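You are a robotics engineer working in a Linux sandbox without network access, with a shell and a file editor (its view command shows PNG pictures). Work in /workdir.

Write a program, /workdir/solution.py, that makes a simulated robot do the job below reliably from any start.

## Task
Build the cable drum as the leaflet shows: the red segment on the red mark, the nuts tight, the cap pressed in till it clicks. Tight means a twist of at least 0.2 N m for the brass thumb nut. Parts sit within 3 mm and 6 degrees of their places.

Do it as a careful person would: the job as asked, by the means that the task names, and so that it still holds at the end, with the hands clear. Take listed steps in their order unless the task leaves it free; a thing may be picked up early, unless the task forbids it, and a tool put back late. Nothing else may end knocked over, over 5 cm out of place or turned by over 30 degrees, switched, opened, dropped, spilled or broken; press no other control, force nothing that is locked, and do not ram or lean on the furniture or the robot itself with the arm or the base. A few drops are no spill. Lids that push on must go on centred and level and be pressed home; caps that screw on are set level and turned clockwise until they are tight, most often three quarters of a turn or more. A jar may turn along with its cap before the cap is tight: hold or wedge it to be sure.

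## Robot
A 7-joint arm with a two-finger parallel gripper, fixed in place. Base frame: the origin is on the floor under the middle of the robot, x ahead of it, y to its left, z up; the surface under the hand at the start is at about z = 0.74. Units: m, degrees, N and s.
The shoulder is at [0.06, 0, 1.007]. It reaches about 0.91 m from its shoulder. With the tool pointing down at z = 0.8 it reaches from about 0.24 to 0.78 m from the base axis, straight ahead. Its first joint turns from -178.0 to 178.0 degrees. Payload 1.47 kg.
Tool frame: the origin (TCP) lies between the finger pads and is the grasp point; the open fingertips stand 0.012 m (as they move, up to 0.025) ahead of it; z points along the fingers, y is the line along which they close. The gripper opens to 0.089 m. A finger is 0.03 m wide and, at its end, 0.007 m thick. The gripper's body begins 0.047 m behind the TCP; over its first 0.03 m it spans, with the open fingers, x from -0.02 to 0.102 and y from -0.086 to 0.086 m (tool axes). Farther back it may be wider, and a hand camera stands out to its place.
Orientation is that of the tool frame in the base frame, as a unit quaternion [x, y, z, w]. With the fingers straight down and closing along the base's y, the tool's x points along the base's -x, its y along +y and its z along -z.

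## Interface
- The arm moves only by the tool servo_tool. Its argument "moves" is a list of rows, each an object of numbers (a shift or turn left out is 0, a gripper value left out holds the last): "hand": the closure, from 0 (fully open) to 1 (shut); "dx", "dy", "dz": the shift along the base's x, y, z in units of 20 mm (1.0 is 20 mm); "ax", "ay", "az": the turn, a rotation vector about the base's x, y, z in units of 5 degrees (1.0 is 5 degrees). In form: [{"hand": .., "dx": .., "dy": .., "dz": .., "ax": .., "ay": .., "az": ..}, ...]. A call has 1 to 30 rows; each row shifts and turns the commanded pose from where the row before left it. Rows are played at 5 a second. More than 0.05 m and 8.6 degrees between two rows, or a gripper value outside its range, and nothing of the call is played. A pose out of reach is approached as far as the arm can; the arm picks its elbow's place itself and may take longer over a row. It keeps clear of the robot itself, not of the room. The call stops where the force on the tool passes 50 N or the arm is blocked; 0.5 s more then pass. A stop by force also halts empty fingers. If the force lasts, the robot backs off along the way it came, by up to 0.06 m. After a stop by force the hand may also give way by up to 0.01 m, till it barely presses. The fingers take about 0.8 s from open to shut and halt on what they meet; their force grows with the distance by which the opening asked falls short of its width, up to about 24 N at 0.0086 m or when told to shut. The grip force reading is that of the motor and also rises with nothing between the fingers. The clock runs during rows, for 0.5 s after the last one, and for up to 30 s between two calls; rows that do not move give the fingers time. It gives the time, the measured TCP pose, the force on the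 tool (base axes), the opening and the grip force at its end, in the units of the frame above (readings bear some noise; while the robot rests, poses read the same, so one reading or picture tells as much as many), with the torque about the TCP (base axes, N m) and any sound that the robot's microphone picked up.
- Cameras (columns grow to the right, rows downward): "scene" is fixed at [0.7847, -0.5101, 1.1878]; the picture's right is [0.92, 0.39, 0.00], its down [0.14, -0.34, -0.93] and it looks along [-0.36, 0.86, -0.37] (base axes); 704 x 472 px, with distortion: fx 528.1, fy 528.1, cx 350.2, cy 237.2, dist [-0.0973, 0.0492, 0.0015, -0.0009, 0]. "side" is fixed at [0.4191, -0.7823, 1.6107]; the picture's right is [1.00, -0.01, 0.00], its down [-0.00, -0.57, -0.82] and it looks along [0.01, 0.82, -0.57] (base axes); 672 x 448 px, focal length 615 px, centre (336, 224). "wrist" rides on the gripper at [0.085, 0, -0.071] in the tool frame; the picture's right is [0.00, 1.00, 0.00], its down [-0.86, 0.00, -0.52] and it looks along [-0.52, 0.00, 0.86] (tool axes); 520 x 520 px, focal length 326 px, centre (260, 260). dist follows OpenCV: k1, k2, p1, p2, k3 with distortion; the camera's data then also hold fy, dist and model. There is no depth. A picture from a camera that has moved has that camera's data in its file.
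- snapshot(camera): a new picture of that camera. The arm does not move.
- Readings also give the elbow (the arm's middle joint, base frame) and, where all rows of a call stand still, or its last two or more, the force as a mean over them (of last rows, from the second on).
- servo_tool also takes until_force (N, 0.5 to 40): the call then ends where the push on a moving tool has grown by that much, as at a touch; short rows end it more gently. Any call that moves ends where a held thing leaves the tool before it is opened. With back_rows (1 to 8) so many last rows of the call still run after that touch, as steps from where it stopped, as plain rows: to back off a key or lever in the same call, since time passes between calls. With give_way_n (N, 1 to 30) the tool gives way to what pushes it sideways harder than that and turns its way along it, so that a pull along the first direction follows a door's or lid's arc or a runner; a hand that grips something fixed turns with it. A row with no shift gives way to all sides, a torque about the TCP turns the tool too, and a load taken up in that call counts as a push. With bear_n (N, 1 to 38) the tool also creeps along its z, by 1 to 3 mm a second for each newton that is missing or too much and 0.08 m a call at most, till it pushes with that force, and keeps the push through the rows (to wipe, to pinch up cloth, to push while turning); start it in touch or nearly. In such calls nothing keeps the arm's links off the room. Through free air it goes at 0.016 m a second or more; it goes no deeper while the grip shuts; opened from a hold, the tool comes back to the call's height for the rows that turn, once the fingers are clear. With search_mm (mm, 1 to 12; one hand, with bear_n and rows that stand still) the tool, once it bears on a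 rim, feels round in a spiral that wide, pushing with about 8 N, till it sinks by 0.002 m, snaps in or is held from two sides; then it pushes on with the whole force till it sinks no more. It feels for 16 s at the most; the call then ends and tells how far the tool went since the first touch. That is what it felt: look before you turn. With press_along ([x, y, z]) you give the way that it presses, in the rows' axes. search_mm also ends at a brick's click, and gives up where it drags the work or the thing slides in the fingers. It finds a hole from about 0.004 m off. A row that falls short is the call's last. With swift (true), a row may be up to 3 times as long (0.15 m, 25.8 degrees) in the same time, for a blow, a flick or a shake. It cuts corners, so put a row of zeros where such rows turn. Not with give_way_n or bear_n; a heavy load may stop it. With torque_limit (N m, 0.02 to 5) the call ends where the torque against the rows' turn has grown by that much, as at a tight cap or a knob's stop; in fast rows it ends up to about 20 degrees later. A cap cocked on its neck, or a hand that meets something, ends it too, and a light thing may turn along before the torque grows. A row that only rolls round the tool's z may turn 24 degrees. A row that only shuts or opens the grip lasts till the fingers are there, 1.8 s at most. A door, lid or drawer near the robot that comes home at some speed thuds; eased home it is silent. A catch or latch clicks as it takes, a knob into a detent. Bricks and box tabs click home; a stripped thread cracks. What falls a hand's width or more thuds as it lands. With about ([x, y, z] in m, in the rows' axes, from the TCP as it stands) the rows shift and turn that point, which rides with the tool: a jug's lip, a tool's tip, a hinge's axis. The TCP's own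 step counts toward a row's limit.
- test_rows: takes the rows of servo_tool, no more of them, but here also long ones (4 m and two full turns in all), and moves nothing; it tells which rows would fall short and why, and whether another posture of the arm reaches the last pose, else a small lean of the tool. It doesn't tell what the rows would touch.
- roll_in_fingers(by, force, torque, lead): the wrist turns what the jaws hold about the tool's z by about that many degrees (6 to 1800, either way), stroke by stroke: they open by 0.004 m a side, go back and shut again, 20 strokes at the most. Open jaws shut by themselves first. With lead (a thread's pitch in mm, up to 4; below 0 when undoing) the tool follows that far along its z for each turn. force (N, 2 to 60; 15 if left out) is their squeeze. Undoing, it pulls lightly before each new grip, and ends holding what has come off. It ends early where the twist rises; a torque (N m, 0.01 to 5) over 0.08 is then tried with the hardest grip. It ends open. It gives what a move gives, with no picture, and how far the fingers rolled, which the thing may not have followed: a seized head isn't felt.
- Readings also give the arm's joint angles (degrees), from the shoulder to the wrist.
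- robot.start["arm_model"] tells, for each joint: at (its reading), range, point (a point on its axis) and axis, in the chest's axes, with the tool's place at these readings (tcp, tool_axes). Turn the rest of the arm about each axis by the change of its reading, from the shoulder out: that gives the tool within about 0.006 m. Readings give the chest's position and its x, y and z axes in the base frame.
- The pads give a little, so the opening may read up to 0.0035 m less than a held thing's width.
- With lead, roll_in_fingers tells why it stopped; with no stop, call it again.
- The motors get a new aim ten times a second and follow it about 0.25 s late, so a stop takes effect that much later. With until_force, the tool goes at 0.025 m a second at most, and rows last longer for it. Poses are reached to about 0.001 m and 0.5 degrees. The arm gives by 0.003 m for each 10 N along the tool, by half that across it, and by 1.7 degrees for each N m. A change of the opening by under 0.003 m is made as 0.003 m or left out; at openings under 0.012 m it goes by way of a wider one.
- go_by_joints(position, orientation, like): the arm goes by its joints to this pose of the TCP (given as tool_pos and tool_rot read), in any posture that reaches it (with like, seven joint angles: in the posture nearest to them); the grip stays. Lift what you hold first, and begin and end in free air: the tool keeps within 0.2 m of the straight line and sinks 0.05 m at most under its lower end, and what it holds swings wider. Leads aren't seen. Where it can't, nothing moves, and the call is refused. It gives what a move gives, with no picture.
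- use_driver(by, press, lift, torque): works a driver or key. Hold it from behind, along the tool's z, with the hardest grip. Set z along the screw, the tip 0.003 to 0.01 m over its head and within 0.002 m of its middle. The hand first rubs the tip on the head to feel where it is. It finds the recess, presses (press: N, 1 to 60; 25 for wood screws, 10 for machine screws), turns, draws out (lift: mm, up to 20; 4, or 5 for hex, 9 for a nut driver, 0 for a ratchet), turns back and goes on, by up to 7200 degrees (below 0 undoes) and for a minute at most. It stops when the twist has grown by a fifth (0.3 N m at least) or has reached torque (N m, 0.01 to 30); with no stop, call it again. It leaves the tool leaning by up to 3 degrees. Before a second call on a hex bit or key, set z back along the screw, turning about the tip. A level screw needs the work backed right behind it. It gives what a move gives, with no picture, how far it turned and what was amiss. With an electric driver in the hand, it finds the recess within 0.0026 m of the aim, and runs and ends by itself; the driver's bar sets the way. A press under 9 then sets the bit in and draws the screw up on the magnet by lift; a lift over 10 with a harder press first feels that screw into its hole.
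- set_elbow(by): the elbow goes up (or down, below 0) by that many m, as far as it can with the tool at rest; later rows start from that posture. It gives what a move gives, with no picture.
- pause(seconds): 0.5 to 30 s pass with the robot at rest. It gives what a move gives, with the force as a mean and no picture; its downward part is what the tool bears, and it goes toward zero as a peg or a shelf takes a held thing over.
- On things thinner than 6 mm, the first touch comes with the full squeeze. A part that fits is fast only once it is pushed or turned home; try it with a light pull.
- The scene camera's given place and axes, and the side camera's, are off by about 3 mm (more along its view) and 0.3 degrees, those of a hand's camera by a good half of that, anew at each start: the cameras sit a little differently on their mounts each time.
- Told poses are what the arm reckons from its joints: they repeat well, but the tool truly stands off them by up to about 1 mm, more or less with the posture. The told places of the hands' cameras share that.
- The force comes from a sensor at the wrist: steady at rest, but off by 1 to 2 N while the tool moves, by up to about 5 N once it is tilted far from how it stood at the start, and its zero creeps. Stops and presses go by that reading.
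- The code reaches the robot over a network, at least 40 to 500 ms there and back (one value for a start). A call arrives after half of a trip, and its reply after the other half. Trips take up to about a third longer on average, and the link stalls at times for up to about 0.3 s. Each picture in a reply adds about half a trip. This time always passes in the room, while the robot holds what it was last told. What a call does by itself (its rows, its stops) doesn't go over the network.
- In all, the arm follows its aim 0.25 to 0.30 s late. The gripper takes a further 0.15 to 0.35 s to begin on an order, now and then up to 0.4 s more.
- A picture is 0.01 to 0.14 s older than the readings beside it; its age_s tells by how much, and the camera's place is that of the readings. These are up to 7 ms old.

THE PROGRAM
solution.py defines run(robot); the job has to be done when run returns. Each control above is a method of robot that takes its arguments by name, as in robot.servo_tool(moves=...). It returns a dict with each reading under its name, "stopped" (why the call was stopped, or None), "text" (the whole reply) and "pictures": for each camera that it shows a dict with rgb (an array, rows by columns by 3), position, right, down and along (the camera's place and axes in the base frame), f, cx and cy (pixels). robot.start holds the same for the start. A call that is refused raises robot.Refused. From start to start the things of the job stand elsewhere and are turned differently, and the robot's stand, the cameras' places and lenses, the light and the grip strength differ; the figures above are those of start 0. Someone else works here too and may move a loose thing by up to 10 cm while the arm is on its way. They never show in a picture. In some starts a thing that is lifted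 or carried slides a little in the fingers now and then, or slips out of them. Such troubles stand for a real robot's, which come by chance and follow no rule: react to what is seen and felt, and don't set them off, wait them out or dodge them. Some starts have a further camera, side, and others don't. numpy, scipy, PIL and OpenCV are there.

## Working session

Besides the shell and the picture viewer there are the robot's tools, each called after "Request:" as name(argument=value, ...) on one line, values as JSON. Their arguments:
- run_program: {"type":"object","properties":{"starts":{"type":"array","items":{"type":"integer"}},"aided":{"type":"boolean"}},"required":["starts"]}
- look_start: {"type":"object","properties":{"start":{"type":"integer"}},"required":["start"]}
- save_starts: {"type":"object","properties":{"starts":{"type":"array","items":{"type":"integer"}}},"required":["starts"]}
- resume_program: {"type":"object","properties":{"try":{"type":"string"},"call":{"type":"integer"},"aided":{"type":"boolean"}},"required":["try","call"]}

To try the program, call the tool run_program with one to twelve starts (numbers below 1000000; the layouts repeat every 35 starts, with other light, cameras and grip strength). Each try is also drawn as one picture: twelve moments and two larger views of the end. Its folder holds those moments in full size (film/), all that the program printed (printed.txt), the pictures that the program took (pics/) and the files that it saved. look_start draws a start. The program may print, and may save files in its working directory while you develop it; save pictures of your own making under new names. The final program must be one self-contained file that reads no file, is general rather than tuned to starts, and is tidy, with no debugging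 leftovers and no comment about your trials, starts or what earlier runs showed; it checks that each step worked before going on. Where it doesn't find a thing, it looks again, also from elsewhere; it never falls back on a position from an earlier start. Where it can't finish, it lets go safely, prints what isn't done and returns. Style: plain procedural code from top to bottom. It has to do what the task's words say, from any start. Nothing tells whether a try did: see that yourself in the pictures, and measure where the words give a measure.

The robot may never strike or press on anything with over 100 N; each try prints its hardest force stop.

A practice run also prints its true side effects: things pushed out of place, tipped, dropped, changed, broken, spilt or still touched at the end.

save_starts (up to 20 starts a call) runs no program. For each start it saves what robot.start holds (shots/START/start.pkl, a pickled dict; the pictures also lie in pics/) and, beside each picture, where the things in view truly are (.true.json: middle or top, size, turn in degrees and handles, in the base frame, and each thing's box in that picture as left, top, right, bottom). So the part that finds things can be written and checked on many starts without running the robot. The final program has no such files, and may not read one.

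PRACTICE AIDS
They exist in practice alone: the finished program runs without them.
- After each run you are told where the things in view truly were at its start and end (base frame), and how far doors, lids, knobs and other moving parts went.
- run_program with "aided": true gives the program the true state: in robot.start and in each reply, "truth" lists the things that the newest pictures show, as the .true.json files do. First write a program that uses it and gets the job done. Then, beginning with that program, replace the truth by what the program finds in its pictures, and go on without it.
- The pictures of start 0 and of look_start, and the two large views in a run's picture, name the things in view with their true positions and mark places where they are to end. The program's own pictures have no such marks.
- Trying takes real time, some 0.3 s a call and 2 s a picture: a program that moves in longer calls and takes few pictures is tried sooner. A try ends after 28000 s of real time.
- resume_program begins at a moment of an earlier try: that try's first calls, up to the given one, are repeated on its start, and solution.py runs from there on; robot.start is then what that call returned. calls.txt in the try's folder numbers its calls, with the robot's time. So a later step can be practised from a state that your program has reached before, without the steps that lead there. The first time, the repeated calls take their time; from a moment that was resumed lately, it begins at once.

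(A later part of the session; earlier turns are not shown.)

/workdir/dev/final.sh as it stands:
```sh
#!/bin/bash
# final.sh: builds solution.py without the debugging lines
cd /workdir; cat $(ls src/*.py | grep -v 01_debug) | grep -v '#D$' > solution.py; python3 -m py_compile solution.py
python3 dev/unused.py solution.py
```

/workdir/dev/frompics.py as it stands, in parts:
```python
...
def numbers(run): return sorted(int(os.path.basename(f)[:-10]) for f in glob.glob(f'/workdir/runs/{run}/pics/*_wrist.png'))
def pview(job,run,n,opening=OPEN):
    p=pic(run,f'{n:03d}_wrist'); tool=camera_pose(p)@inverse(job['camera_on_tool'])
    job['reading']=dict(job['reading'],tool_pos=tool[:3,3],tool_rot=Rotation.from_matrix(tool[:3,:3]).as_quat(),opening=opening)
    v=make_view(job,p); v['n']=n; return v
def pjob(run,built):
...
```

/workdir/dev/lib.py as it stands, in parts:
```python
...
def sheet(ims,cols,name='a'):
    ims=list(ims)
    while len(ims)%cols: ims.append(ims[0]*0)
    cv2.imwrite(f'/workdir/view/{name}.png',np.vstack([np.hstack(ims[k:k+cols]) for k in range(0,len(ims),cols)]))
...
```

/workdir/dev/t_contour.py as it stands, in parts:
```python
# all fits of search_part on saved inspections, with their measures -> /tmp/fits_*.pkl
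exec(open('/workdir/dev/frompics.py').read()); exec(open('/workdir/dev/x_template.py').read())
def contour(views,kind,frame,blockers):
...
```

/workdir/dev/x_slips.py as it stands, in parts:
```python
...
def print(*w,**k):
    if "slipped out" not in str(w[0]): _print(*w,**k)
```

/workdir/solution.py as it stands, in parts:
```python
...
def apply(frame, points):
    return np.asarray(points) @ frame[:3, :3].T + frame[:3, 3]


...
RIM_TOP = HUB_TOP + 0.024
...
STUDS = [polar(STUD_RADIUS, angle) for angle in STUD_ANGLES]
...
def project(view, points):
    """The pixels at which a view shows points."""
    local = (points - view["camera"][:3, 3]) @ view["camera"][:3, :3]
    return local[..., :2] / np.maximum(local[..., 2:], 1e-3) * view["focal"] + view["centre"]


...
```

Request:
resume_program(try="048_start731004", call=297, aided=true)

```text
start 731004: the program ran to its end; ended at 898 s after 145 calls; force stops 0; side effects: drum hub is still touched; picture: runs/049_start731004/film.png
truly, at the start (base frame, m): red rim segment middle [0.39, 0.468, 0.765], turned -43.0 degrees; white rim segment middle [0.3, 0.558, 0.765], turned -48.0 degrees; white rim segment middle [0.447, 0.524, 0.765], turned -47.0 degrees; white rim segment middle [0.427, 0.64, 0.758], turned -45.0 degrees; white rim segment middle [0.334, 0.411, 0.765], turned -44.0 degrees; white rim segment middle [0.243, 0.502, 0.765], turned -46.0 degrees; top drum cheek middle [0.723, 0.171, 0.771], turned -45.0 degrees; spacer sleeve middle [0.296, 0.381, 0.766], turned 55.0 degrees; spacer sleeve middle [0.25, 0.551, 0.766], turned 133.0 degrees; spacer sleeve middle [0.361, 0.269, 0.748], turned 135.0 degrees; anchor pin middle [0.682, 0.017, 0.776], turned -45.0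 degrees; brass thumb nut middle [0.441, 0.237, 0.761], turned -64.0 degrees; brass thumb nut middle [0.534, 0.143, 0.761], turned 167.0 degrees; brass thumb nut middle [0.572, 0.102, 0.761], turned 52.0 degrees; shaft cap middle [0.658, 0.05, 0.763], turned 133.0 degrees
truly, at the end (base frame, m): red rim segment middle [0.487, 0.296, 0.799], turned -46.0 degrees; white rim segment middle [0.618, 0.33, 0.799], turned 75.0 degrees; white rim segment middle [0.598, 0.406, 0.799], turned 135.0 degrees; white rim segment middle [0.467, 0.372, 0.799], turned -105.0 degrees; white rim segment middle [0.523, 0.427, 0.799], turned -165.0 degrees; white rim segment middle [0.563, 0.275, 0.799], turned 15.0 degrees; top drum cheek middle [0.542, 0.351, 0.822], turned -45.0 degrees; spacer sleeve middle [0.557, 0.404, 0.8], turned -4.0 degrees; spacer sleeve middle [0.491, 0.338, 0.8], turned 162.0 degrees; spacer sleeve middle [0.58, 0.313, 0.8], turned 74.0 degrees; anchor pin middle [0.682, 0.017, 0.776], turned -45.0 degrees; brass thumb nut middle [0.49, 0.338, 0.824], turned -105.0 degrees; brass thumb nut middle [0.534, 0.144, 0.761], turned 167.0 degrees; brass thumb nut middle [0.572, 0.102, 0.761], turned 52.0 degrees; shaft cap middle [0.658, 0.05, 0.763], turned 133.0 degrees; drum hub middle [0.542, 0.351, 0.798], turned -45.0 degrees
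[0.02, -0.06, -0.12] {'centre': [0.49, 0.337, 0.824], 'yaw': -103.0}
plain sd 0.003 [0.17 0.24 0.21 0.19 0.13 0.13 0.1  0.07 0.04 0.05 0.13 0.24 0.19] last6 0.121 rest [0.13 0.08 0.1  0.08 0.05] ([-0.4, 0.1, 0.3], 21.0, 0.0252, [-0.03, -0.05, 0.2]) {'centre': [0.49, 0.337, 0.824], 'yaw': -104.0}
plain sd 0.005 [0.16 0.16 0.1  0.09 0.07 0.02 0.05 0.16 0.24 0.19 0.17 0.15 0.1 ] last6 0.172 rest [0.05 0.05 0.03 0.03 0.04] ([-0.9, 1.0, 0.8], 20.9, 0.0255, [0.02, -0.06, 0.11]) {'centre': [0.49, 0.337, 0.824], 'yaw': -104.0}
fast sd 0.004 [-0.03  0.1   0.19 -0.04  0.09  0.17 -0.04] last6 0.081 rest [-0.08 -0.1  -0.1  -0.08 -0.1 ] ([-0.2, 0.3, 0.6], 20.7, 0.0252, [-0.06, -0.01, -0.03]) {'centre': [0.49, 0.337, 0.824], 'yaw': -104.0}
deep sd 0.003 [0.14 0.1  0.08 0.06 0.   0.12 0.21 0.21 0.17 0.14 0.14 0.09 0.06] last6 0.136 rest [ 0.02 -0.02 -0.03 -0.04 -0.03] ([-0.8, -0.3, 0.6], 20.5, 0.0255, [-0.06, -0.01, 0.07]) {'centre': [0.49, 0.337, 0.824], 'yaw': -105.0}
shallow sd 0.005 [ 0.01  0.03  0.02  0.03  0.03  0.02  0.02  0.03  0.02  0.03  0.02 -0.01  0.01] last6 0.013 rest [ 0.02  0.02  0.01  0.02 -0.  ] ([-0.1, -1.4, 5.3], 17.2, 0.0, [-0.07, -0.02, 0.01]) {'centre': [0.49, 0.338, 0.824], 'yaw': -105.0}
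```

```bash
cd /workdir && dev/final.sh; diff final_046.py.txt solution.py; grep -n "#D\|truth\|open(\|pickle\|log(" solution.py | grep -v np.log; awk 'length>130' solution.py; wc -l solution.py; cp solution.py final_050.py.txt; rm -rf src_050; cp -r src src_050
```

```text
unused top []
UNDEFINED in line {'step'}
UNDEFINED in round_model {'bore'}
2052 lines; longest [128, 128, 129, 129, 130] over 140: 0 over 120: 65
no docstring: ['turn_vector', 'about', 'pose', 'inverse', 'apply', 'shifted', 'unit', 'angle_between', 'polar', 'disc', 'box', 'placed', 'tool_pose', 'set_hand', 'posture_has_drifted', 'has_dropped', 'camera_pose', 'take_view', 'forget', 'all_missing', 'the_cheek']
529a530,534
> def outward_at(job, point):
>     """The level direction from the arm's shoulder to a point."""
>     return unit((point - job["arm"]["shoulder"]) * [1, 1, 0])
> 
> 
533c538
<     inward = unit((job["arm"]["shoulder"] - tool[:3, 3]) * [1, 1, 0])
---
>     inward = -outward_at(job, tool[:3, 3])
707c712,714
<         match = np.clip(np.hypot(red, blue) / 0.1 - 0.6, 0, 1) * np.exp(-(off / 32) ** 4)
---
>         vividness = np.hypot(red, blue) / (0.2 if kind in ("nut", "pin") else 0.1)
>         match = np.clip(vividness - 0.6, 0, 1) * np.exp(-(off / 32) ** 4)
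>         level = view["image"].mean(2) / job["wood level"]
711c718,722
<             match *= np.where(on_disc, np.clip(view["image"].mean(2) / job["wood level"] * 2.5 - 1.9, 0, 1), 1)
---
>             match *= np.where(on_disc, np.clip(level * 2.5 - 1.9, 0, 1), 1)
>         if kind == "nut":
>             # Glints have lost the brass's colour; they count where strongly coloured brass lies close by.
>             brass = cv2.blur(match * (blue < -0.3), (3, 3))
>             match = np.maximum(match, cv2.dilate(brass, np.ones((15, 15))) * np.clip(level * 5 - 5.75, 0, 1))
1530c1541
<     outward = unit((target - job["arm"]["shoulder"]) * [1, 1, 0])
---
>     outward = outward_at(job, target)
1539,1540c1550,1551
< def inspect(job, part):
<     """Looks closely at a loose part and what lies around it; tells whether it is there, with its pose renewed."""
---
> def recognise(job, part, views):
>     """Fits a loose part around where it was seen last; gives the fit's quality, its pose, and whether it can be believed."""
1542,1545d1552
<     away = {"cheek": 0.29, "red": 0.19, "white": 0.19}.get(kind, 0.15)
<     views = look_around(job, part["pose"][:3, 3], away, None if kind == "cheek" else part)
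<     if part["tries"] >= 2:
<         views += look(job, part["pose"][:3, 3], away, unit(Z + polar(0.8, 130 * part["tries"])))
1547c1554
<         return False
---
>         return 0, part["pose"], False
1550,1558c1557,1581
<     else:
<         score, frame = search_part(job, views, kind, part["pose"], blockers, LIFTS)
<         if kind in ROUND and norm((frame - part["pose"])[:2, 3]) > 0.006:
<             score, frame = search_part(job, views, kind, frame, blockers, LIFTS)
<         for guess in [frame @ pose(X * along) for along in (0, -0.024, 0.024) if kind in SEGMENTS]:
<             if score < GOOD_FIT and norm((guess - part["pose"])[:2, 3]) > 0.006:
<                 other = search_part(job, views, kind, guess, blockers, LIFTS)
<                 score, frame = other if other[0] > score else (score, frame)
<     if kind in SEGMENTS and abs(frame[2, 2]) < 0.5 and score > FAIR_FIT:
---
>         return score, frame, score > GOOD_FIT
>     score, frame = search_part(job, views, kind, part["pose"], blockers, LIFTS)
>     if kind in ROUND and norm((frame - part["pose"])[:2, 3]) > 0.006:
>         score, frame = search_part(job, views, kind, frame, blockers, LIFTS)
>     for guess in [frame @ pose(X * along) for along in (0, -0.024, 0.024) if kind in SEGMENTS]:
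>         if score < GOOD_FIT and norm((guess - part["pose"])[:2, 3]) > 0.006:
>             other = search_part(job, views, kind, guess, blockers, LIFTS)
>             score, frame = other if other[0] > score else (score, frame)
>     least = FAIR_FIT if norm((frame - part["pose"])[:2, 3]) < 0.015 else GOOD_FIT
>     return score, frame, score > least and not overlaps(job, kind, frame, part)
> 
> 
> def inspect(job, part):
>     """Looks closely at a loose part, from two more sides if in doubt; tells whether it is there, with its pose renewed."""
>     kind, spot = part["kind"], part["pose"][:3, 3]
>     away = {"cheek": 0.29, "red": 0.19, "white": 0.19}.get(kind, 0.15)
>     views = look_around(job, spot, away, None if kind == "cheek" else part)
>     if part["tries"] >= 2:
>         views += look(job, spot, away, unit(Z + polar(0.8, 130 * part["tries"])))
>     score, frame, there = recognise(job, part, views)
>     if not there and score > POOR_FIT and kind != "cheek":
>         for side in (-0.8, 0.8):
>             views += look(job, spot, away, unit(Z + side * outward_at(job, spot)), None, part)
>         score, frame, there = recognise(job, part, views)
>     if there and kind in SEGMENTS and abs(frame[2, 2]) < 0.5:
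1561,1563c1584
<         frame = either_way_up(job, views, kind, frame, blockers)
<     as_expected = kind != "cheek" and norm((frame - part["pose"])[:2, 3]) < 0.015
<     there = score > (FAIR_FIT if as_expected else GOOD_FIT) and (kind == "cheek" or not overlaps(job, kind, frame, part))
---
>         frame = either_way_up(job, views, kind, frame, obstacles(job, part))
1645c1666,1667
<         for other in twisted + rank_poses(job, [view], kind, [(other[:3, :3], places) for other in twisted])[:3] + ranked[:4]:
---
>         ranked = ranked[:4] + rank_poses(job, [view], kind, [(other[:3, :3], places) for other in twisted])[:3]
>         for other in twisted + ranked + [shifted(expected, -Z * sag) for sag in (0.002, 0.004, 0.006)]:
1648c1670
<             merit = other_score - 10 * norm(slide[:3]) - (0.9 if kind in ROUND else 0.35) * norm(slide[3:])
---
>             merit = other_score - norm(slide[:3] * [22, 22, 7]) - (0.9 if kind in ROUND else 0.35) * norm(slide[3:])
1739c1761
< STAYS_PROUD = {"sleeve": 0.028, "nut": 0.011, "pin": 0.016, "cap": 0.004}
---
> STAYS_PROUD = {"sleeve": 0.028, "nut": 0.011, "pin": 0.016, "cap": 0.006}
601:def in_the_open(job, tool):
609:    high, clear, above = raised(job, tool_pose(job), 0.3), in_the_open(job, tool_pose(job)), in_the_open(job, goal)
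2051 solution.py
```

Request:
run_program(starts=[183457,742918,561203,398771,827640,234096,975385,608112,451529,139864,786253,304708])

```text
start 183457: the program ran to its end; ended at 1111 s after 501 calls; force stops 0; side effects: none; picture: runs/050_start183457/film.png
truly, at the start (base frame, m): red rim segment middle [0.39, 0.326, 0.765], turned -43.0 degrees; white rim segment middle [0.3, 0.417, 0.765], turned -48.0 degrees; white rim segment middle [0.447, 0.383, 0.765], turned -47.0 degrees; white rim segment middle [0.151, 0.381, 0.758], turned 46.0 degrees; white rim segment middle [0.333, 0.27, 0.765], turned -44.0 degrees; white rim segment middle [0.246, 0.24, 0.752], turned 130.0 degrees; top drum cheek middle [0.723, 0.03, 0.771], turned -45.0 degrees; spacer sleeve middle [0.193, 0.302, 0.748], turned -50.0 degrees; spacer sleeve middle [0.219, 0.346, 0.766], turned 147.0 degrees; spacer sleeve middle [0.448, 0.11, 0.766], turned -45.0 degrees; anchor pin middle [0.708, -0.137, 0.774], turned 16.0 degrees; brass thumb nut middle [0.491, 0.066, 0.761], turned -45.0 degrees; brass thumb nut middle [0.533, 0.024, 0.761], turned -45.0 degrees; brass thumb nut middle [0.594, -0.024, 0.761], turned 109.0 degrees; shaft cap middle [0.627, -0.073, 0.763], turned -45.0 degrees; drum hub middle [0.542, 0.21, 0.798], turned -45.0 degrees
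truly, at the end (base frame, m): red rim segment middle [0.487, 0.155, 0.799], turned -46.0 degrees; white rim segment middle [0.598, 0.265, 0.799], turned 134.0 degrees; white rim segment middle [0.523, 0.286, 0.799], turned -166.0 degrees; white rim segment middle [0.467, 0.231, 0.799], turned -106.0 degrees; white rim segment middle [0.618, 0.189, 0.799], turned 74.0 degrees; white rim segment middle [0.562, 0.134, 0.799], turned 14.0 degrees; top drum cheek middle [0.543, 0.21, 0.822], turned -45.0 degrees; spacer sleeve middle [0.49, 0.197, 0.8], turned 29.0 degrees; spacer sleeve middle [0.557, 0.262, 0.8], turned -4.0 degrees; spacer sleeve middle [0.58, 0.172, 0.8], turned 59.0 degrees; anchor pin middle [0.484, 0.151, 0.811], turned 18.0 degrees; brass thumb nut middle [0.58, 0.171, 0.824], turned -41.0 degrees; brass thumb nut middle [0.49, 0.196, 0.824], turned -52.0 degrees; brass thumb nut middle [0.557, 0.262, 0.824], turned 86.0 degrees; shaft cap middle [0.543, 0.21, 0.844], turned -30.0 degrees; drum hub middle [0.543, 0.21, 0.798], turned -46.0 degrees
The nut is tight at 0.29 N m.
The nut is tight at 0.24 N m.
The nut is tight at 0.28 N m.
The drum is built.

start 742918: the program ran to its end; ended at 1281 s after 543 calls; force stops 0; side effects: none; picture: runs/050_start742918/film.png
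truly, at the start (base frame, m): red rim segment middle [0.355, 0.503, 0.765], turned -43.0 degrees; white rim segment middle [0.264, 0.593, 0.765], turned -48.0 degrees; white rim segment middle [0.411, 0.56, 0.765], turned -47.0 degrees; white rim segment middle [0.336, 0.651, 0.765], turned -4.0 degrees; white rim segment middle [0.298, 0.447, 0.765], turned -44.0 degrees; white rim segment middle [0.135, 0.597, 0.755], turned -150.0 degrees; top drum cheek middle [0.687, 0.206, 0.771], turned -45.0 degrees; spacer sleeve middle [0.26, 0.533, 0.766], turned 67.0 degrees; spacer sleeve middle [0.374, 0.264, 0.748], turned 133.0 degrees; spacer sleeve middle [0.3, 0.375, 0.766], turned 43.0 degrees; anchor pin middle [0.646, 0.052, 0.776], turned -45.0 degrees; brass thumb nut middle [0.472, 0.242, 0.761], turned -36.0 degrees; brass thumb nut middle [0.477, 0.185, 0.761], turned -153.0 degrees; brass thumb nut middle [0.545, 0.126, 0.761], turned 36.0 degrees; shaft cap middle [0.592, 0.104, 0.763], turned -45.0 degrees; drum hub middle [0.507, 0.387, 0.798], turned -45.0 degrees
truly, at the end (base frame, m): red rim segment middle [0.451, 0.331, 0.799], turned -45.0 degrees; white rim segment middle [0.583, 0.367, 0.799], turned 75.0 degrees; white rim segment middle [0.562, 0.442, 0.799], turned 135.0 degrees; white rim segment middle [0.487, 0.462, 0.799], turned -165.0 degrees; white rim segment middle [0.527, 0.311, 0.799], turned 15.0 degrees; white rim segment middle [0.432, 0.407, 0.799], turned -105.0 degrees; top drum cheek middle [0.507, 0.386, 0.822], turned -45.0 degrees; spacer sleeve middle [0.521, 0.439, 0.8], turned 87.0 degrees; spacer sleeve middle [0.455, 0.372, 0.8], turned -75.0 degrees; spacer sleeve middle [0.545, 0.348, 0.8], turned -138.0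 degrees; anchor pin middle [0.449, 0.328, 0.811], turned -45.0 degrees; brass thumb nut middle [0.545, 0.348, 0.824], turned -43.0 degrees; brass thumb nut middle [0.455, 0.373, 0.824], turned -163.0 degrees; brass thumb nut middle [0.521, 0.439, 0.824], turned 40.0 degrees; shaft cap middle [0.507, 0.387, 0.844], turned -47.0 degrees; drum hub middle [0.507, 0.387, 0.798], turned -45.0 degrees
The nut is tight at 0.27 N m.
The nut is tight at 0.26 N m.
The nut is tight at 0.28 N m.
The drum is built.

start 561203: the program ran to its end; ended at 1112 s after 506 calls; force stops 0; side effects: none; picture: runs/050_start561203/film.png
truly, at the start (base frame, m): red rim segment middle [0.461, 0.468, 0.765], turned -43.0 degrees; white rim segment middle [0.362, 0.598, 0.765], turned -33.0 degrees; white rim segment middle [0.518, 0.524, 0.765], turned -47.0 degrees; white rim segment middle [0.481, 0.647, 0.763], turned -133.0 degrees; white rim segment middle [0.404, 0.411, 0.765], turned -44.0 degrees; white rim segment middle [0.264, 0.557, 0.763], turned -29.0 degrees; top drum cheek middle [0.793, 0.171, 0.771], turned -45.0 degrees; spacer sleeve middle [0.243, 0.466, 0.748], turned -51.0 degrees; spacer sleeve middle [0.357, 0.341, 0.748], turned -45.0 degrees; spacer sleeve middle [0.468, 0.518, 0.766], turned 62.0 degrees; anchor pin middle [0.752, 0.017, 0.776], turned -45.0 degrees; brass thumb nut middle [0.561, 0.208, 0.761], turned -45.0 degrees; brass thumb nut middle [0.593, 0.171, 0.761], turned 80.0 degrees; brass thumb nut middle [0.646, 0.123, 0.761], turned -45.0 degrees; shaft cap middle [0.698, 0.068, 0.763], turned -45.0 degrees
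truly, at the end (base frame, m): red rim segment middle [0.558, 0.297, 0.799], turned -45.0 degrees; white rim segment middle [0.669, 0.407, 0.799], turned 136.0 degrees; white rim segment middle [0.689, 0.332, 0.799], turned 75.0 degrees; white rim segment middle [0.538, 0.372, 0.799], turned -105.0 degrees; white rim segment middle [0.593, 0.427, 0.799], turned -165.0 degrees; white rim segment middle [0.634, 0.276, 0.799], turned 15.0 degrees; top drum cheek middle [0.614, 0.352, 0.822], turned -45.0 degrees; spacer sleeve middle [0.652, 0.314, 0.8], turned -90.0 degrees; spacer sleeve middle [0.561, 0.338, 0.8], turned -16.0 degrees; spacer sleeve middle [0.628, 0.404, 0.8], turned 121.0 degrees; anchor pin middle [0.555, 0.294, 0.811], turned -15.0 degrees; brass thumb nut middle [0.627, 0.404, 0.824], turned 38.0 degrees; brass thumb nut middle [0.561, 0.338, 0.824], turned 72.0 degrees; brass thumb nut middle [0.652, 0.314, 0.824], turned -38.0 degrees; shaft cap middle [0.614, 0.352, 0.844], turned -15.0 degrees; drum hub middle [0.614, 0.352, 0.798], turned -45.0 degrees
The white rim segment did not go in and was put down again.
The nut is tight at 0.31 N m.
The nut is tight at 0.29 N m.
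The nut is tight at 0.24 N m.
The drum is built.

start 398771: the program ran to its end; ended at 1342 s after 668 calls; force stops 0; side effects: none; picture: runs/050_start398771/film.png
truly, at the start (base frame, m): red rim segment middle [0.38, 0.548, 0.765], turned -154.0 degrees; white rim segment middle [0.316, 0.633, 0.765], turned 142.0 degrees; white rim segment middle [0.447, 0.595, 0.765], turned -47.0 degrees; white rim segment middle [0.338, 0.761, 0.765], turned 152.0 degrees; white rim segment middle [0.334, 0.482, 0.765], turned -44.0 degrees; white rim segment middle [0.192, 0.627, 0.763], turned 138.0 degrees; top drum cheek middle [0.723, 0.242, 0.771], turned -45.0 degrees; spacer sleeve middle [0.236, 0.505, 0.766], turned 134.0 degrees; spacer sleeve middle [0.411, 0.358, 0.766], turned -45.0 degrees; spacer sleeve middle [0.303, 0.457, 0.766], turned 121.0 degrees; anchor pin middle [0.682, 0.088, 0.776], turned -45.0 degrees; brass thumb nut middle [0.453, 0.254, 0.752], turned 135.0 degrees; brass thumb nut middle [0.515, 0.222, 0.761], turned -120.0 degrees; brass thumb nut middle [0.576, 0.194, 0.761], turned -45.0 degrees; shaft cap middle [0.627, 0.139, 0.763], turned -45.0 degrees
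truly, at the end (base frame, m): red rim segment middle [0.487, 0.367, 0.799], turned -46.0 degrees; white rim segment middle [0.467, 0.443, 0.799], turned -105.0 degrees; white rim segment middle [0.562, 0.347, 0.799], turned 15.0 degrees; white rim segment middle [0.522, 0.498, 0.799], turned -165.0 degrees; white rim segment middle [0.597, 0.478, 0.799], turned 135.0 degrees; white rim segment middle [0.618, 0.402, 0.799], turned 75.0 degrees; top drum cheek middle [0.543, 0.423, 0.822], turned -45.0 degrees; spacer sleeve middle [0.581, 0.384, 0.8], turned 44.0 degrees; spacer sleeve middle [0.557, 0.474, 0.8], turned -31.0 degrees; spacer sleeve middle [0.49, 0.409, 0.8], turned 138.0 degrees; anchor pin middle [0.484, 0.364, 0.811], turned -15.0 degrees; brass thumb nut middle [0.556, 0.475, 0.824], turned 152.0 degrees; brass thumb nut middle [0.49, 0.409, 0.824], turned -128.0 degrees; brass thumb nut middle [0.581, 0.384, 0.824], turned -39.0 degrees; shaft cap middle [0.542, 0.423, 0.844], turned -45.0 degrees; drum hub middle [0.542, 0.423, 0.798], turned -45.0 degrees
The white rim segment slipped out of the fingers and is searched for.
The nut is tight at 0.25 N m.
The nut is tight at 0.28 N m.
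The nut is tight at 0.25 N m.
The drum is built.

start 827640: the program ran to its end; ended at 1174 s after 504 calls; force stops 0; side effects: none; picture: runs/050_start827640/film.png
truly, at the start (base frame, m): red rim segment middle [0.249, 0.468, 0.765], turned -43.0 degrees; white rim segment middle [0.064, 0.536, 0.765], turned -129.0 degrees; white rim segment middle [0.305, 0.524, 0.765], turned -47.0 degrees; white rim segment middle [0.232, 0.663, 0.765], turned -87.0 degrees; white rim segment middle [0.192, 0.411, 0.765], turned -44.0 degrees; white rim segment middle [0.069, 0.409, 0.755], turned -53.0 degrees; top drum cheek middle [0.581, 0.171, 0.771], turned -45.0 degrees; spacer sleeve middle [0.115, 0.471, 0.766], turned -130.0 degrees; spacer sleeve middle [0.17, 0.362, 0.766], turned -122.0 degrees; spacer sleeve middle [0.306, 0.251, 0.766], turned -45.0 degrees; anchor pin middle [0.645, -0.049, 0.749], turned 50.0 degrees; brass thumb nut middle [0.349, 0.208, 0.761], turned -45.0 degrees; brass thumb nut middle [0.4, 0.149, 0.761], turned 83.0 degrees; brass thumb nut middle [0.434, 0.123, 0.761], turned -45.0 degrees; shaft cap middle [0.486, 0.069, 0.763], turned -45.0 degrees; drum hub middle [0.401, 0.351, 0.798], turned -45.0 degrees
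truly, at the end (base frame, m): red rim segment middle [0.345, 0.296, 0.799], turned -46.0 degrees; white rim segment middle [0.381, 0.427, 0.799], turned -165.0 degrees; white rim segment middle [0.456, 0.406, 0.799], turned 135.0 degrees; white rim segment middle [0.477, 0.331, 0.799], turned 75.0 degrees; white rim segment middle [0.421, 0.275, 0.799], turned 14.0 degrees; white rim segment middle [0.325, 0.372, 0.799], turned -105.0 degrees; top drum cheek middle [0.401, 0.351, 0.822], turned -45.0 degrees; spacer sleeve middle [0.415, 0.403, 0.8], turned -86.0 degrees; spacer sleeve middle [0.349, 0.337, 0.8], turned 178.0 degrees; spacer sleeve middle [0.439, 0.313, 0.8], turned -120.0 degrees; anchor pin middle [0.342, 0.292, 0.811], turned 72.0 degrees; brass thumb nut middle [0.439, 0.313, 0.824], turned -52.0 degrees; brass thumb nut middle [0.349, 0.337, 0.824], turned 76.0 degrees; brass thumb nut middle [0.415, 0.403, 0.824], turned -26.0 degrees; shaft cap middle [0.401, 0.351, 0.844], turned 0.0 degrees; drum hub middle [0.401, 0.351, 0.798], turned -45.0 degrees
The nut is tight at 0.26 N m.
The nut is tight at 0.24 N m.
The nut is tight at 0.27 N m.
The drum is built.

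start 234096: the program ran to its end; ended at 1184 s after 511 calls; force stops 0; side effects: none; picture: runs/050_start234096/film.png
truly, at the start (base frame, m): red rim segment middle [0.38, 0.548, 0.765], turned -154.0 degrees; white rim segment middle [0.316, 0.633, 0.765], turned 142.0 degrees; white rim segment middle [0.447, 0.595, 0.765], turned -47.0 degrees; white rim segment middle [0.338, 0.761, 0.765], turned 152.0 degrees; white rim segment middle [0.334, 0.482, 0.765], turned -44.0 degrees; white rim segment middle [0.192, 0.627, 0.763], turned 138.0 degrees; top drum cheek middle [0.723, 0.242, 0.771], turned -45.0 degrees; spacer sleeve middle [0.236, 0.505, 0.766], turned 134.0 degrees; spacer sleeve middle [0.411, 0.358, 0.766], turned -45.0 degrees; spacer sleeve middle [0.303, 0.457, 0.766], turned 121.0 degrees; anchor pin middle [0.682, 0.088, 0.776], turned -45.0 degrees; brass thumb nut middle [0.453, 0.254, 0.752], turned 135.0 degrees; brass thumb nut middle [0.515, 0.222, 0.761], turned -120.0 degrees; brass thumb nut middle [0.576, 0.194, 0.761], turned -45.0 degrees; shaft cap middle [0.627, 0.139, 0.763], turned -45.0 degrees; drum hub middle [0.542, 0.422, 0.798], turned -45.0 degrees
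truly, at the end (base frame, m): red rim segment middle [0.487, 0.367, 0.799], turned -45.0 degrees; white rim segment middle [0.599, 0.478, 0.799], turned 134.0 degrees; white rim segment middle [0.523, 0.498, 0.799], turned -165.0 degrees; white rim segment middle [0.467, 0.443, 0.799], turned -105.0 degrees; white rim segment middle [0.619, 0.402, 0.799], turned 75.0 degrees; white rim segment middle [0.563, 0.347, 0.799], turned 15.0 degrees; top drum cheek middle [0.542, 0.422, 0.822], turned -45.0 degrees; spacer sleeve middle [0.581, 0.384, 0.8], turned 89.0 degrees; spacer sleeve middle [0.557, 0.475, 0.8], turned 60.0 degrees; spacer sleeve middle [0.491, 0.409, 0.8], turned 151.0 degrees; anchor pin middle [0.484, 0.363, 0.811], turned -15.0 degrees; brass thumb nut middle [0.557, 0.474, 0.824], turned 136.0 degrees; brass thumb nut middle [0.491, 0.408, 0.824], turned -141.0 degrees; brass thumb nut middle [0.581, 0.384, 0.824], turned -37.0 degrees; shaft cap middle [0.543, 0.422, 0.844], turned -45.0 degrees; drum hub middle [0.543, 0.422, 0.798], turned -45.0 degrees
The nut is tight at 0.24 N m.
The nut is tight at 0.26 N m.
The nut is tight at 0.27 N m.
The drum is built.

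start 975385: the program ran to its end; ended at 1116 s after 541 calls; force stops 0; side effects: none; picture: runs/050_start975385/film.png
truly, at the start (base frame, m): red rim segment middle [0.39, 0.468, 0.765], turned -43.0 degrees; white rim segment middle [0.3, 0.558, 0.765], turned -48.0 degrees; white rim segment middle [0.447, 0.524, 0.765], turned -47.0 degrees; white rim segment middle [0.313, 0.677, 0.762], turned -91.0 degrees; white rim segment middle [0.334, 0.411, 0.765], turned -44.0 degrees; white rim segment middle [0.213, 0.509, 0.765], turned 30.0 degrees; top drum cheek middle [0.723, 0.171, 0.771], turned -45.0 degrees; spacer sleeve middle [0.424, 0.653, 0.748], turned 137.0 degrees; spacer sleeve middle [0.358, 0.306, 0.766], turned 5.0 degrees; spacer sleeve middle [0.239, 0.386, 0.748], turned 133.0 degrees; anchor pin middle [0.635, 0.107, 0.763], turned -146.0 degrees; brass thumb nut middle [0.421, 0.27, 0.761], turned -79.0 degrees; brass thumb nut middle [0.516, 0.148, 0.761], turned -46.0 degrees; brass thumb nut middle [0.576, 0.123, 0.761], turned -45.0 degrees; shaft cap middle [0.627, 0.068, 0.763], turned -45.0 degrees
truly, at the end (base frame, m): red rim segment middle [0.487, 0.295, 0.799], turned -45.0 degrees; white rim segment middle [0.618, 0.331, 0.799], turned 75.0 degrees; white rim segment middle [0.467, 0.372, 0.799], turned -105.0 degrees; white rim segment middle [0.563, 0.276, 0.799], turned 15.0 degrees; white rim segment middle [0.598, 0.407, 0.799], turned 135.0 degrees; white rim segment middle [0.523, 0.427, 0.799], turned -165.0 degrees; top drum cheek middle [0.542, 0.351, 0.822], turned -45.0 degrees; spacer sleeve middle [0.581, 0.313, 0.8], turned 17.0 degrees; spacer sleeve middle [0.556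, 0.404, 0.8], turned -10.0 degrees; spacer sleeve middle [0.491, 0.337, 0.8], turned -165.0 degrees; anchor pin middle [0.484, 0.292, 0.811], turned 1.0 degrees; brass thumb nut middle [0.557, 0.404, 0.824], turned -100.0 degrees; brass thumb nut middle [0.491, 0.337, 0.824], turned -53.0 degrees; brass thumb nut middle [0.581, 0.313, 0.824], turned -52.0 degrees; shaft cap middle [0.543, 0.351, 0.844], turned -45.0 degrees; drum hub middle [0.543, 0.351, 0.798], turned -45.0 degrees
The nut is tight at 0.24 N m.
The nut is tight at 0.25 N m.
The nut is tight at 0.26 N m.
The drum is built.

start 608112: the program ran to its end; ended at 1078 s after 504 calls; force stops 0; side effects: none; picture: runs/050_start608112/film.png
truly, at the start (base frame, m): red rim segment middle [0.39, 0.326, 0.765], turned -43.0 degrees; white rim segment middle [0.3, 0.417, 0.765], turned -48.0 degrees; white rim segment middle [0.447, 0.383, 0.765], turned -47.0 degrees; white rim segment middle [0.151, 0.381, 0.758], turned 46.0 degrees; white rim segment middle [0.333, 0.27, 0.765], turned -44.0 degrees; white rim segment middle [0.246, 0.24, 0.752], turned 130.0 degrees; top drum cheek middle [0.723, 0.03, 0.771], turned -45.0 degrees; spacer sleeve middle [0.193, 0.302, 0.748], turned -50.0 degrees; spacer sleeve middle [0.219, 0.346, 0.766], turned 147.0 degrees; spacer sleeve middle [0.448, 0.11, 0.766], turned -45.0 degrees; anchor pin middle [0.708, -0.137, 0.774], turned 16.0 degrees; brass thumb nut middle [0.491, 0.066, 0.761], turned -45.0 degrees; brass thumb nut middle [0.533, 0.024, 0.761], turned -45.0 degrees; brass thumb nut middle [0.594, -0.024, 0.761], turned 109.0 degrees; shaft cap middle [0.627, -0.073, 0.763], turned -45.0 degrees
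truly, at the end (base frame, m): red rim segment middle [0.487, 0.154, 0.799], turned -45.0 degrees; white rim segment middle [0.618, 0.189, 0.799], turned 75.0 degrees; white rim segment middle [0.562, 0.134, 0.799], turned 15.0 degrees; white rim segment middle [0.466, 0.23, 0.799], turned -105.0 degrees; white rim segment middle [0.598, 0.265, 0.799], turned 135.0 degrees; white rim segment middle [0.522, 0.286, 0.799], turned -165.0 degrees; top drum cheek middle [0.542, 0.209, 0.822], turned -45.0 degrees; spacer sleeve middle [0.49, 0.195, 0.8], turned 30.0 degrees; spacer sleeve middle [0.557, 0.262, 0.8], turned -3.0 degrees; spacer sleeve middle [0.58, 0.172, 0.8], turned 60.0 degrees; anchor pin middle [0.483, 0.15, 0.811], turned 18.0 degrees; brass thumb nut middle [0.49, 0.196, 0.824], turned -68.0 degrees; brass thumb nut middle [0.556, 0.262, 0.824], turned -24.0 degrees; brass thumb nut middle [0.58, 0.171, 0.824], turned 99.0 degrees; shaft cap middle [0.542, 0.209, 0.844], turned -29.0 degrees; drum hub middle [0.542, 0.209, 0.798], turned -45.0 degrees
The nut is tight at 0.28 N m.
The nut is tight at 0.26 N m.
The nut is tight at 0.29 N m.
The drum is built.

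start 451529: the program ran to its end; ended at 1071 s after 494 calls; force stops 0; side effects: none; picture: runs/050_start451529/film.png
truly, at the start (base frame, m): red rim segment middle [0.39, 0.468, 0.765], turned -43.0 degrees; white rim segment middle [0.3, 0.558, 0.765], turned -48.0 degrees; white rim segment middle [0.447, 0.524, 0.765], turned -47.0 degrees; white rim segment middle [0.427, 0.64, 0.758], turned -45.0 degrees; white rim segment middle [0.334, 0.411, 0.765], turned -44.0 degrees; white rim segment middle [0.243, 0.502, 0.765], turned -46.0 degrees; top drum cheek middle [0.723, 0.171, 0.771], turned -45.0 degrees; spacer sleeve middle [0.296, 0.381, 0.766], turned 55.0 degrees; spacer sleeve middle [0.25, 0.551, 0.766], turned 133.0 degrees; spacer sleeve middle [0.361, 0.269, 0.748], turned 135.0 degrees; anchor pin middle [0.682, 0.017, 0.776], turned -45.0 degrees; brass thumb nut middle [0.441, 0.237, 0.761], turned -64.0 degrees; brass thumb nut middle [0.534, 0.143, 0.761], turned 167.0 degrees; brass thumb nut middle [0.572, 0.102, 0.761], turned 52.0 degrees; shaft cap middle [0.658, 0.05, 0.763], turned 133.0 degrees; drum parts board middle [0.521, 0.33, 0.76], turned -45.0 degrees
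truly, at the end (base frame, m): red rim segment middle [0.487, 0.296, 0.799], turned -45.0 degrees; white rim segment middle [0.523, 0.427, 0.799], turned -165.0 degrees; white rim segment middle [0.618, 0.33, 0.799], turned 75.0 degrees; white rim segment middle [0.467, 0.372, 0.799], turned -105.0 degrees; white rim segment middle [0.598, 0.406, 0.799], turned 135.0 degrees; white rim segment middle [0.563, 0.276, 0.799], turned 15.0 degrees; top drum cheek middle [0.543, 0.351, 0.822], turned -45.0 degrees; spacer sleeve middle [0.49, 0.337, 0.8], turned 86.0 degrees; spacer sleeve middle [0.581, 0.312, 0.8], turned 72.0 degrees; spacer sleeve middle [0.556, 0.403, 0.8], turned -108.0 degrees; anchor pin middle [0.485, 0.292, 0.811], turned -45.0 degrees; brass thumb nut middle [0.49, 0.337, 0.824], turned -102.0 degrees; brass thumb nut middle [0.557, 0.403, 0.824], turned 173.0 degrees; brass thumb nut middle [0.581, 0.313, 0.824], turned 40.0 degrees; shaft cap middle [0.543, 0.351, 0.844], turned 148.0 degrees; drum hub middle [0.543, 0.351, 0.798], turned -45.0 degrees
The nut is tight at 0.27 N m.
The nut is tight at 0.28 N m.
The nut is tight at 0.29 N m.
The drum is built.

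start 139864: the program ran to its end; ended at 1018 s after 505 calls; force stops 0; side effects: none; picture: runs/050_start139864/film.png
truly, at the start (base frame, m): red rim segment middle [0.39, 0.468, 0.765], turned -43.0 degrees; white rim segment middle [0.217, 0.459, 0.765], turned -45.0 degrees; white rim segment middle [0.415, 0.515, 0.765], turned -42.0 degrees; white rim segment middle [0.368, 0.685, 0.764], turned 47.0 degrees; white rim segment middle [0.334, 0.411, 0.765], turned -44.0 degrees; white rim segment middle [0.225, 0.592, 0.762], turned 83.0 degrees; top drum cheek middle [0.723, 0.171, 0.771], turned -45.0 degrees; spacer sleeve middle [0.374, 0.324, 0.766], turned -45.0 degrees; spacer sleeve middle [0.385, 0.282, 0.766], turned -82.0 degrees; spacer sleeve middle [0.33, 0.337, 0.766], turned -57.0 degrees; anchor pin middle [0.607, 0.083, 0.774], turned 22.0 degrees; brass thumb nut middle [0.491, 0.208, 0.761], turned -45.0 degrees; brass thumb nut middle [0.533, 0.165, 0.761], turned -45.0 degrees; brass thumb nut middle [0.447, 0.25, 0.761], turned -22.0 degrees; shaft cap middle [0.648, 0.052, 0.763], turned -24.0 degrees; drum hub middle [0.542, 0.351, 0.798], turned -45.0 degrees
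truly, at the end (base frame, m): red rim segment middle [0.488, 0.296, 0.799], turned -45.0 degrees; white rim segment middle [0.522, 0.427, 0.799], turned -165.0 degrees; white rim segment middle [0.467, 0.372, 0.799], turned -105.0 degrees; white rim segment middle [0.599, 0.407, 0.799], turned 135.0 degrees; white rim segment middle [0.564, 0.276, 0.799], turned 15.0 degrees; white rim segment middle [0.619, 0.332, 0.799], turned 75.0 degrees; top drum cheek middle [0.543, 0.352, 0.822], turned -45.0 degrees; spacer sleeve middle [0.491, 0.338, 0.8], turned 0.0 degrees; spacer sleeve middle [0.557, 0.404, 0.8], turned -55.0 degrees; spacer sleeve middle [0.581, 0.313, 0.8], turned -74.0 degrees; anchor pin middle [0.484, 0.293, 0.811], turned 39.0 degrees; brass thumb nut middle [0.557, 0.404, 0.824], turned -53.0 degrees; brass thumb nut middle [0.581, 0.314, 0.824], turned -54.0 degrees; brass thumb nut middle [0.491, 0.338, 0.824], turned -26.0 degrees; shaft cap middle [0.543, 0.352, 0.844], turned -24.0 degrees; drum hub middle [0.543, 0.352, 0.798], turned -45.0 degrees
The white rim segment slipped out of the fingers and is searched for.
The nut is tight at 0.25 N m.
The nut is tight at 0.29 N m.
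The brass thumb nut slipped out of the fingers and is searched for.
The nut is tight at 0.27 N m.
The drum is built.

start 786253: the program ran to its end; ended at 1244 s after 512 calls; force stops 0; side effects: none; picture: runs/050_start786253/film.png
truly, at the start (base frame, m): red rim segment middle [0.461, 0.468, 0.765], turned -43.0 degrees; white rim segment middle [0.362, 0.598, 0.765], turned -33.0 degrees; white rim segment middle [0.518, 0.524, 0.765], turned -47.0 degrees; white rim segment middle [0.481, 0.647, 0.763], turned -133.0 degrees; white rim segment middle [0.404, 0.411, 0.765], turned -44.0 degrees; white rim segment middle [0.264, 0.557, 0.763], turned -29.0 degrees; top drum cheek middle [0.793, 0.171, 0.771], turned -45.0 degrees; spacer sleeve middle [0.243, 0.466, 0.748], turned -51.0 degrees; spacer sleeve middle [0.357, 0.341, 0.748], turned -45.0 degrees; spacer sleeve middle [0.468, 0.518, 0.766], turned 62.0 degrees; anchor pin middle [0.752, 0.017, 0.776], turned -45.0 degrees; brass thumb nut middle [0.561, 0.208, 0.761], turned -45.0 degrees; brass thumb nut middle [0.593, 0.171, 0.761], turned 80.0 degrees; brass thumb nut middle [0.646, 0.123, 0.761], turned -45.0 degrees; shaft cap middle [0.698, 0.068, 0.763], turned -45.0 degrees; drum hub middle [0.613, 0.351, 0.798], turned -45.0 degrees
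truly, at the end (base frame, m): red rim segment middle [0.558, 0.296, 0.799], turned -45.0 degrees; white rim segment middle [0.668, 0.407, 0.799], turned 135.0 degrees; white rim segment middle [0.689, 0.331, 0.799], turned 75.0 degrees; white rim segment middle [0.538, 0.372, 0.799], turned -105.0 degrees; white rim segment middle [0.593, 0.428, 0.799], turned -165.0 degrees; white rim segment middle [0.634, 0.276, 0.799], turned 15.0 degrees; top drum cheek middle [0.614, 0.352, 0.822], turned -45.0 degrees; spacer sleeve middle [0.561, 0.338, 0.8], turned -15.0 degrees; spacer sleeve middle [0.628, 0.404, 0.8], turned 167.0 degrees; anchor pin middle [0.556, 0.293, 0.811], turned -45.0 degrees; brass thumb nut middle [0.627, 0.404, 0.824], turned -53.0 degrees; brass thumb nut middle [0.561, 0.338, 0.824], turned 87.0 degrees; brass thumb nut middle [0.652, 0.314, 0.824], turned -52.0 degrees; shaft cap middle [0.613, 0.352, 0.844], turned -15.0 degrees; drum hub middle [0.613, 0.352, 0.798], turned -45.0 degrees; drum parts board middle [0.592, 0.33, 0.76], turned -45.0 degrees
The nut is tight at 0.26 N m.
The nut is tight at 0.24 N m.
The nut is tight at 0.25 N m.
The drum is built.

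start 304708: the program ran to its end; ended at 974 s after 474 calls; force stops 0; side effects: none; picture: runs/050_start304708/film.png
truly, at the start (base frame, m): red rim segment middle [0.425, 0.503, 0.765], turned -43.0 degrees; white rim segment middle [0.305, 0.633, 0.765], turned 151.0 degrees; white rim segment middle [0.482, 0.56, 0.765], turned -47.0 degrees; white rim segment middle [0.395, 0.702, 0.765], turned 28.0 degrees; white rim segment middle [0.369, 0.447, 0.765], turned -44.0 degrees; white rim segment middle [0.268, 0.515, 0.765], turned 11.0 degrees; top drum cheek middle [0.758, 0.206, 0.771], turned -45.0 degrees; spacer sleeve middle [0.325, 0.428, 0.766], turned 162.0 degrees; spacer sleeve middle [0.407, 0.329, 0.766], turned -11.0 degrees; spacer sleeve middle [0.483, 0.286, 0.766], turned -45.0 degrees; anchor pin middle [0.717, 0.052, 0.776], turned -45.0 degrees; brass thumb nut middle [0.624, 0.155, 0.761], turned 123.0 degrees; brass thumb nut middle [0.524, 0.241, 0.761], turned 78.0 degrees; brass thumb nut middle [0.364, 0.351, 0.751], turned -36.0 degrees; shaft cap middle [0.663, 0.104, 0.763], turned -45.0 degrees
truly, at the end (base frame, m): red rim segment middle [0.522, 0.331, 0.799], turned -45.0 degrees; white rim segment middle [0.502, 0.407, 0.799], turned -105.0 degrees; white rim segment middle [0.633, 0.442, 0.799], turned 135.0 degrees; white rim segment middle [0.653, 0.366, 0.799], turned 75.0 degrees; white rim segment middle [0.598, 0.311, 0.799], turned 15.0 degrees; white rim segment middle [0.558, 0.463, 0.799], turned -165.0 degrees; top drum cheek middle [0.577, 0.387, 0.822], turned -45.0 degrees; spacer sleeve middle [0.616, 0.348, 0.8], turned 133.0 degrees; spacer sleeve middle [0.592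, 0.439, 0.8], turned 79.0 degrees; spacer sleeve middle [0.526, 0.373, 0.8], turned -30.0 degrees; anchor pin middle [0.519, 0.328, 0.811], turned -15.0 degrees; brass thumb nut middle [0.592, 0.439, 0.824], turned 112.0 degrees; brass thumb nut middle [0.616, 0.348, 0.824], turned 71.0 degrees; brass thumb nut middle [0.526, 0.373, 0.824], turned -37.0 degrees; shaft cap middle [0.578, 0.387, 0.844], turned -45.0 degrees; drum hub middle [0.578, 0.387, 0.798], turned -45.0 degrees
The nut is tight at 0.25 N m.
The nut is tight at 0.29 N m.
The nut is tight at 0.26 N m.
The drum is built.
```

```bash
cd /workdir && cmp solution.py final_050.py.txt && cmp solution.py runs/050_start786253/solution.py && echo "solution.py is the validated build"
cat > /tmp/f5.py <<'E'
exec(open('/workdir/dev/frompics.py').read())
ims=[]
for s in (183457,742918,561203,398771,827640,234096,975385,608112,451529,139864,786253,304708):
    im=cv2.imread(f'/workdir/runs/050_start{s}/film.png')[400:600,960:1270]
    run=f'050_start{s}'; last=cv2.imread(f'/workdir/runs/{run}/pics/{numbers(run)[-1]:03d}_wrist.png')
    tile=np.vstack([cv2.resize(im,(310,200)),cv2.resize(last,(310,310))[40:270]])
    cv2.putText(tile,str(s),(200,16),0,0.6,(0,255,255),2); ims.append(tile)
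sheet(ims,4,'ends')
run='050_start786253'; job=pjob(run,6); ims=[]
spot=apply(job['kit'],STUDS[1]+Z*(RIM_TOP-0.012)); print(spot)
for n in numbers(run)[30:]:
    v=pview(job,run,n,0.03)
    if norm(v['camera'][:3,3]-spot)<0.2 and (abs(project(v,spot)-260)<240).all():
        im=cv2.resize(v['image'][...,::-1].astype(np.uint8),(300,300)); p=(project(v,spot)*300/520).astype(int)
        cv2.circle(im,(int(p[0]),int(p[1])),26,(0,255,0),1); cv2.putText(im,str(n),(2,14),0,0.5,(0,255,255)); ims.append(im)
print(len(ims)); sheet(ims[-18:-8],5,'sleeve')
E
python3 /tmp/f5.py
```

```text
solution.py is the validated build
calib 0.7234528516586869 [0.614 0.351 0.753]
[0.652 0.313 0.8  ]
23
```

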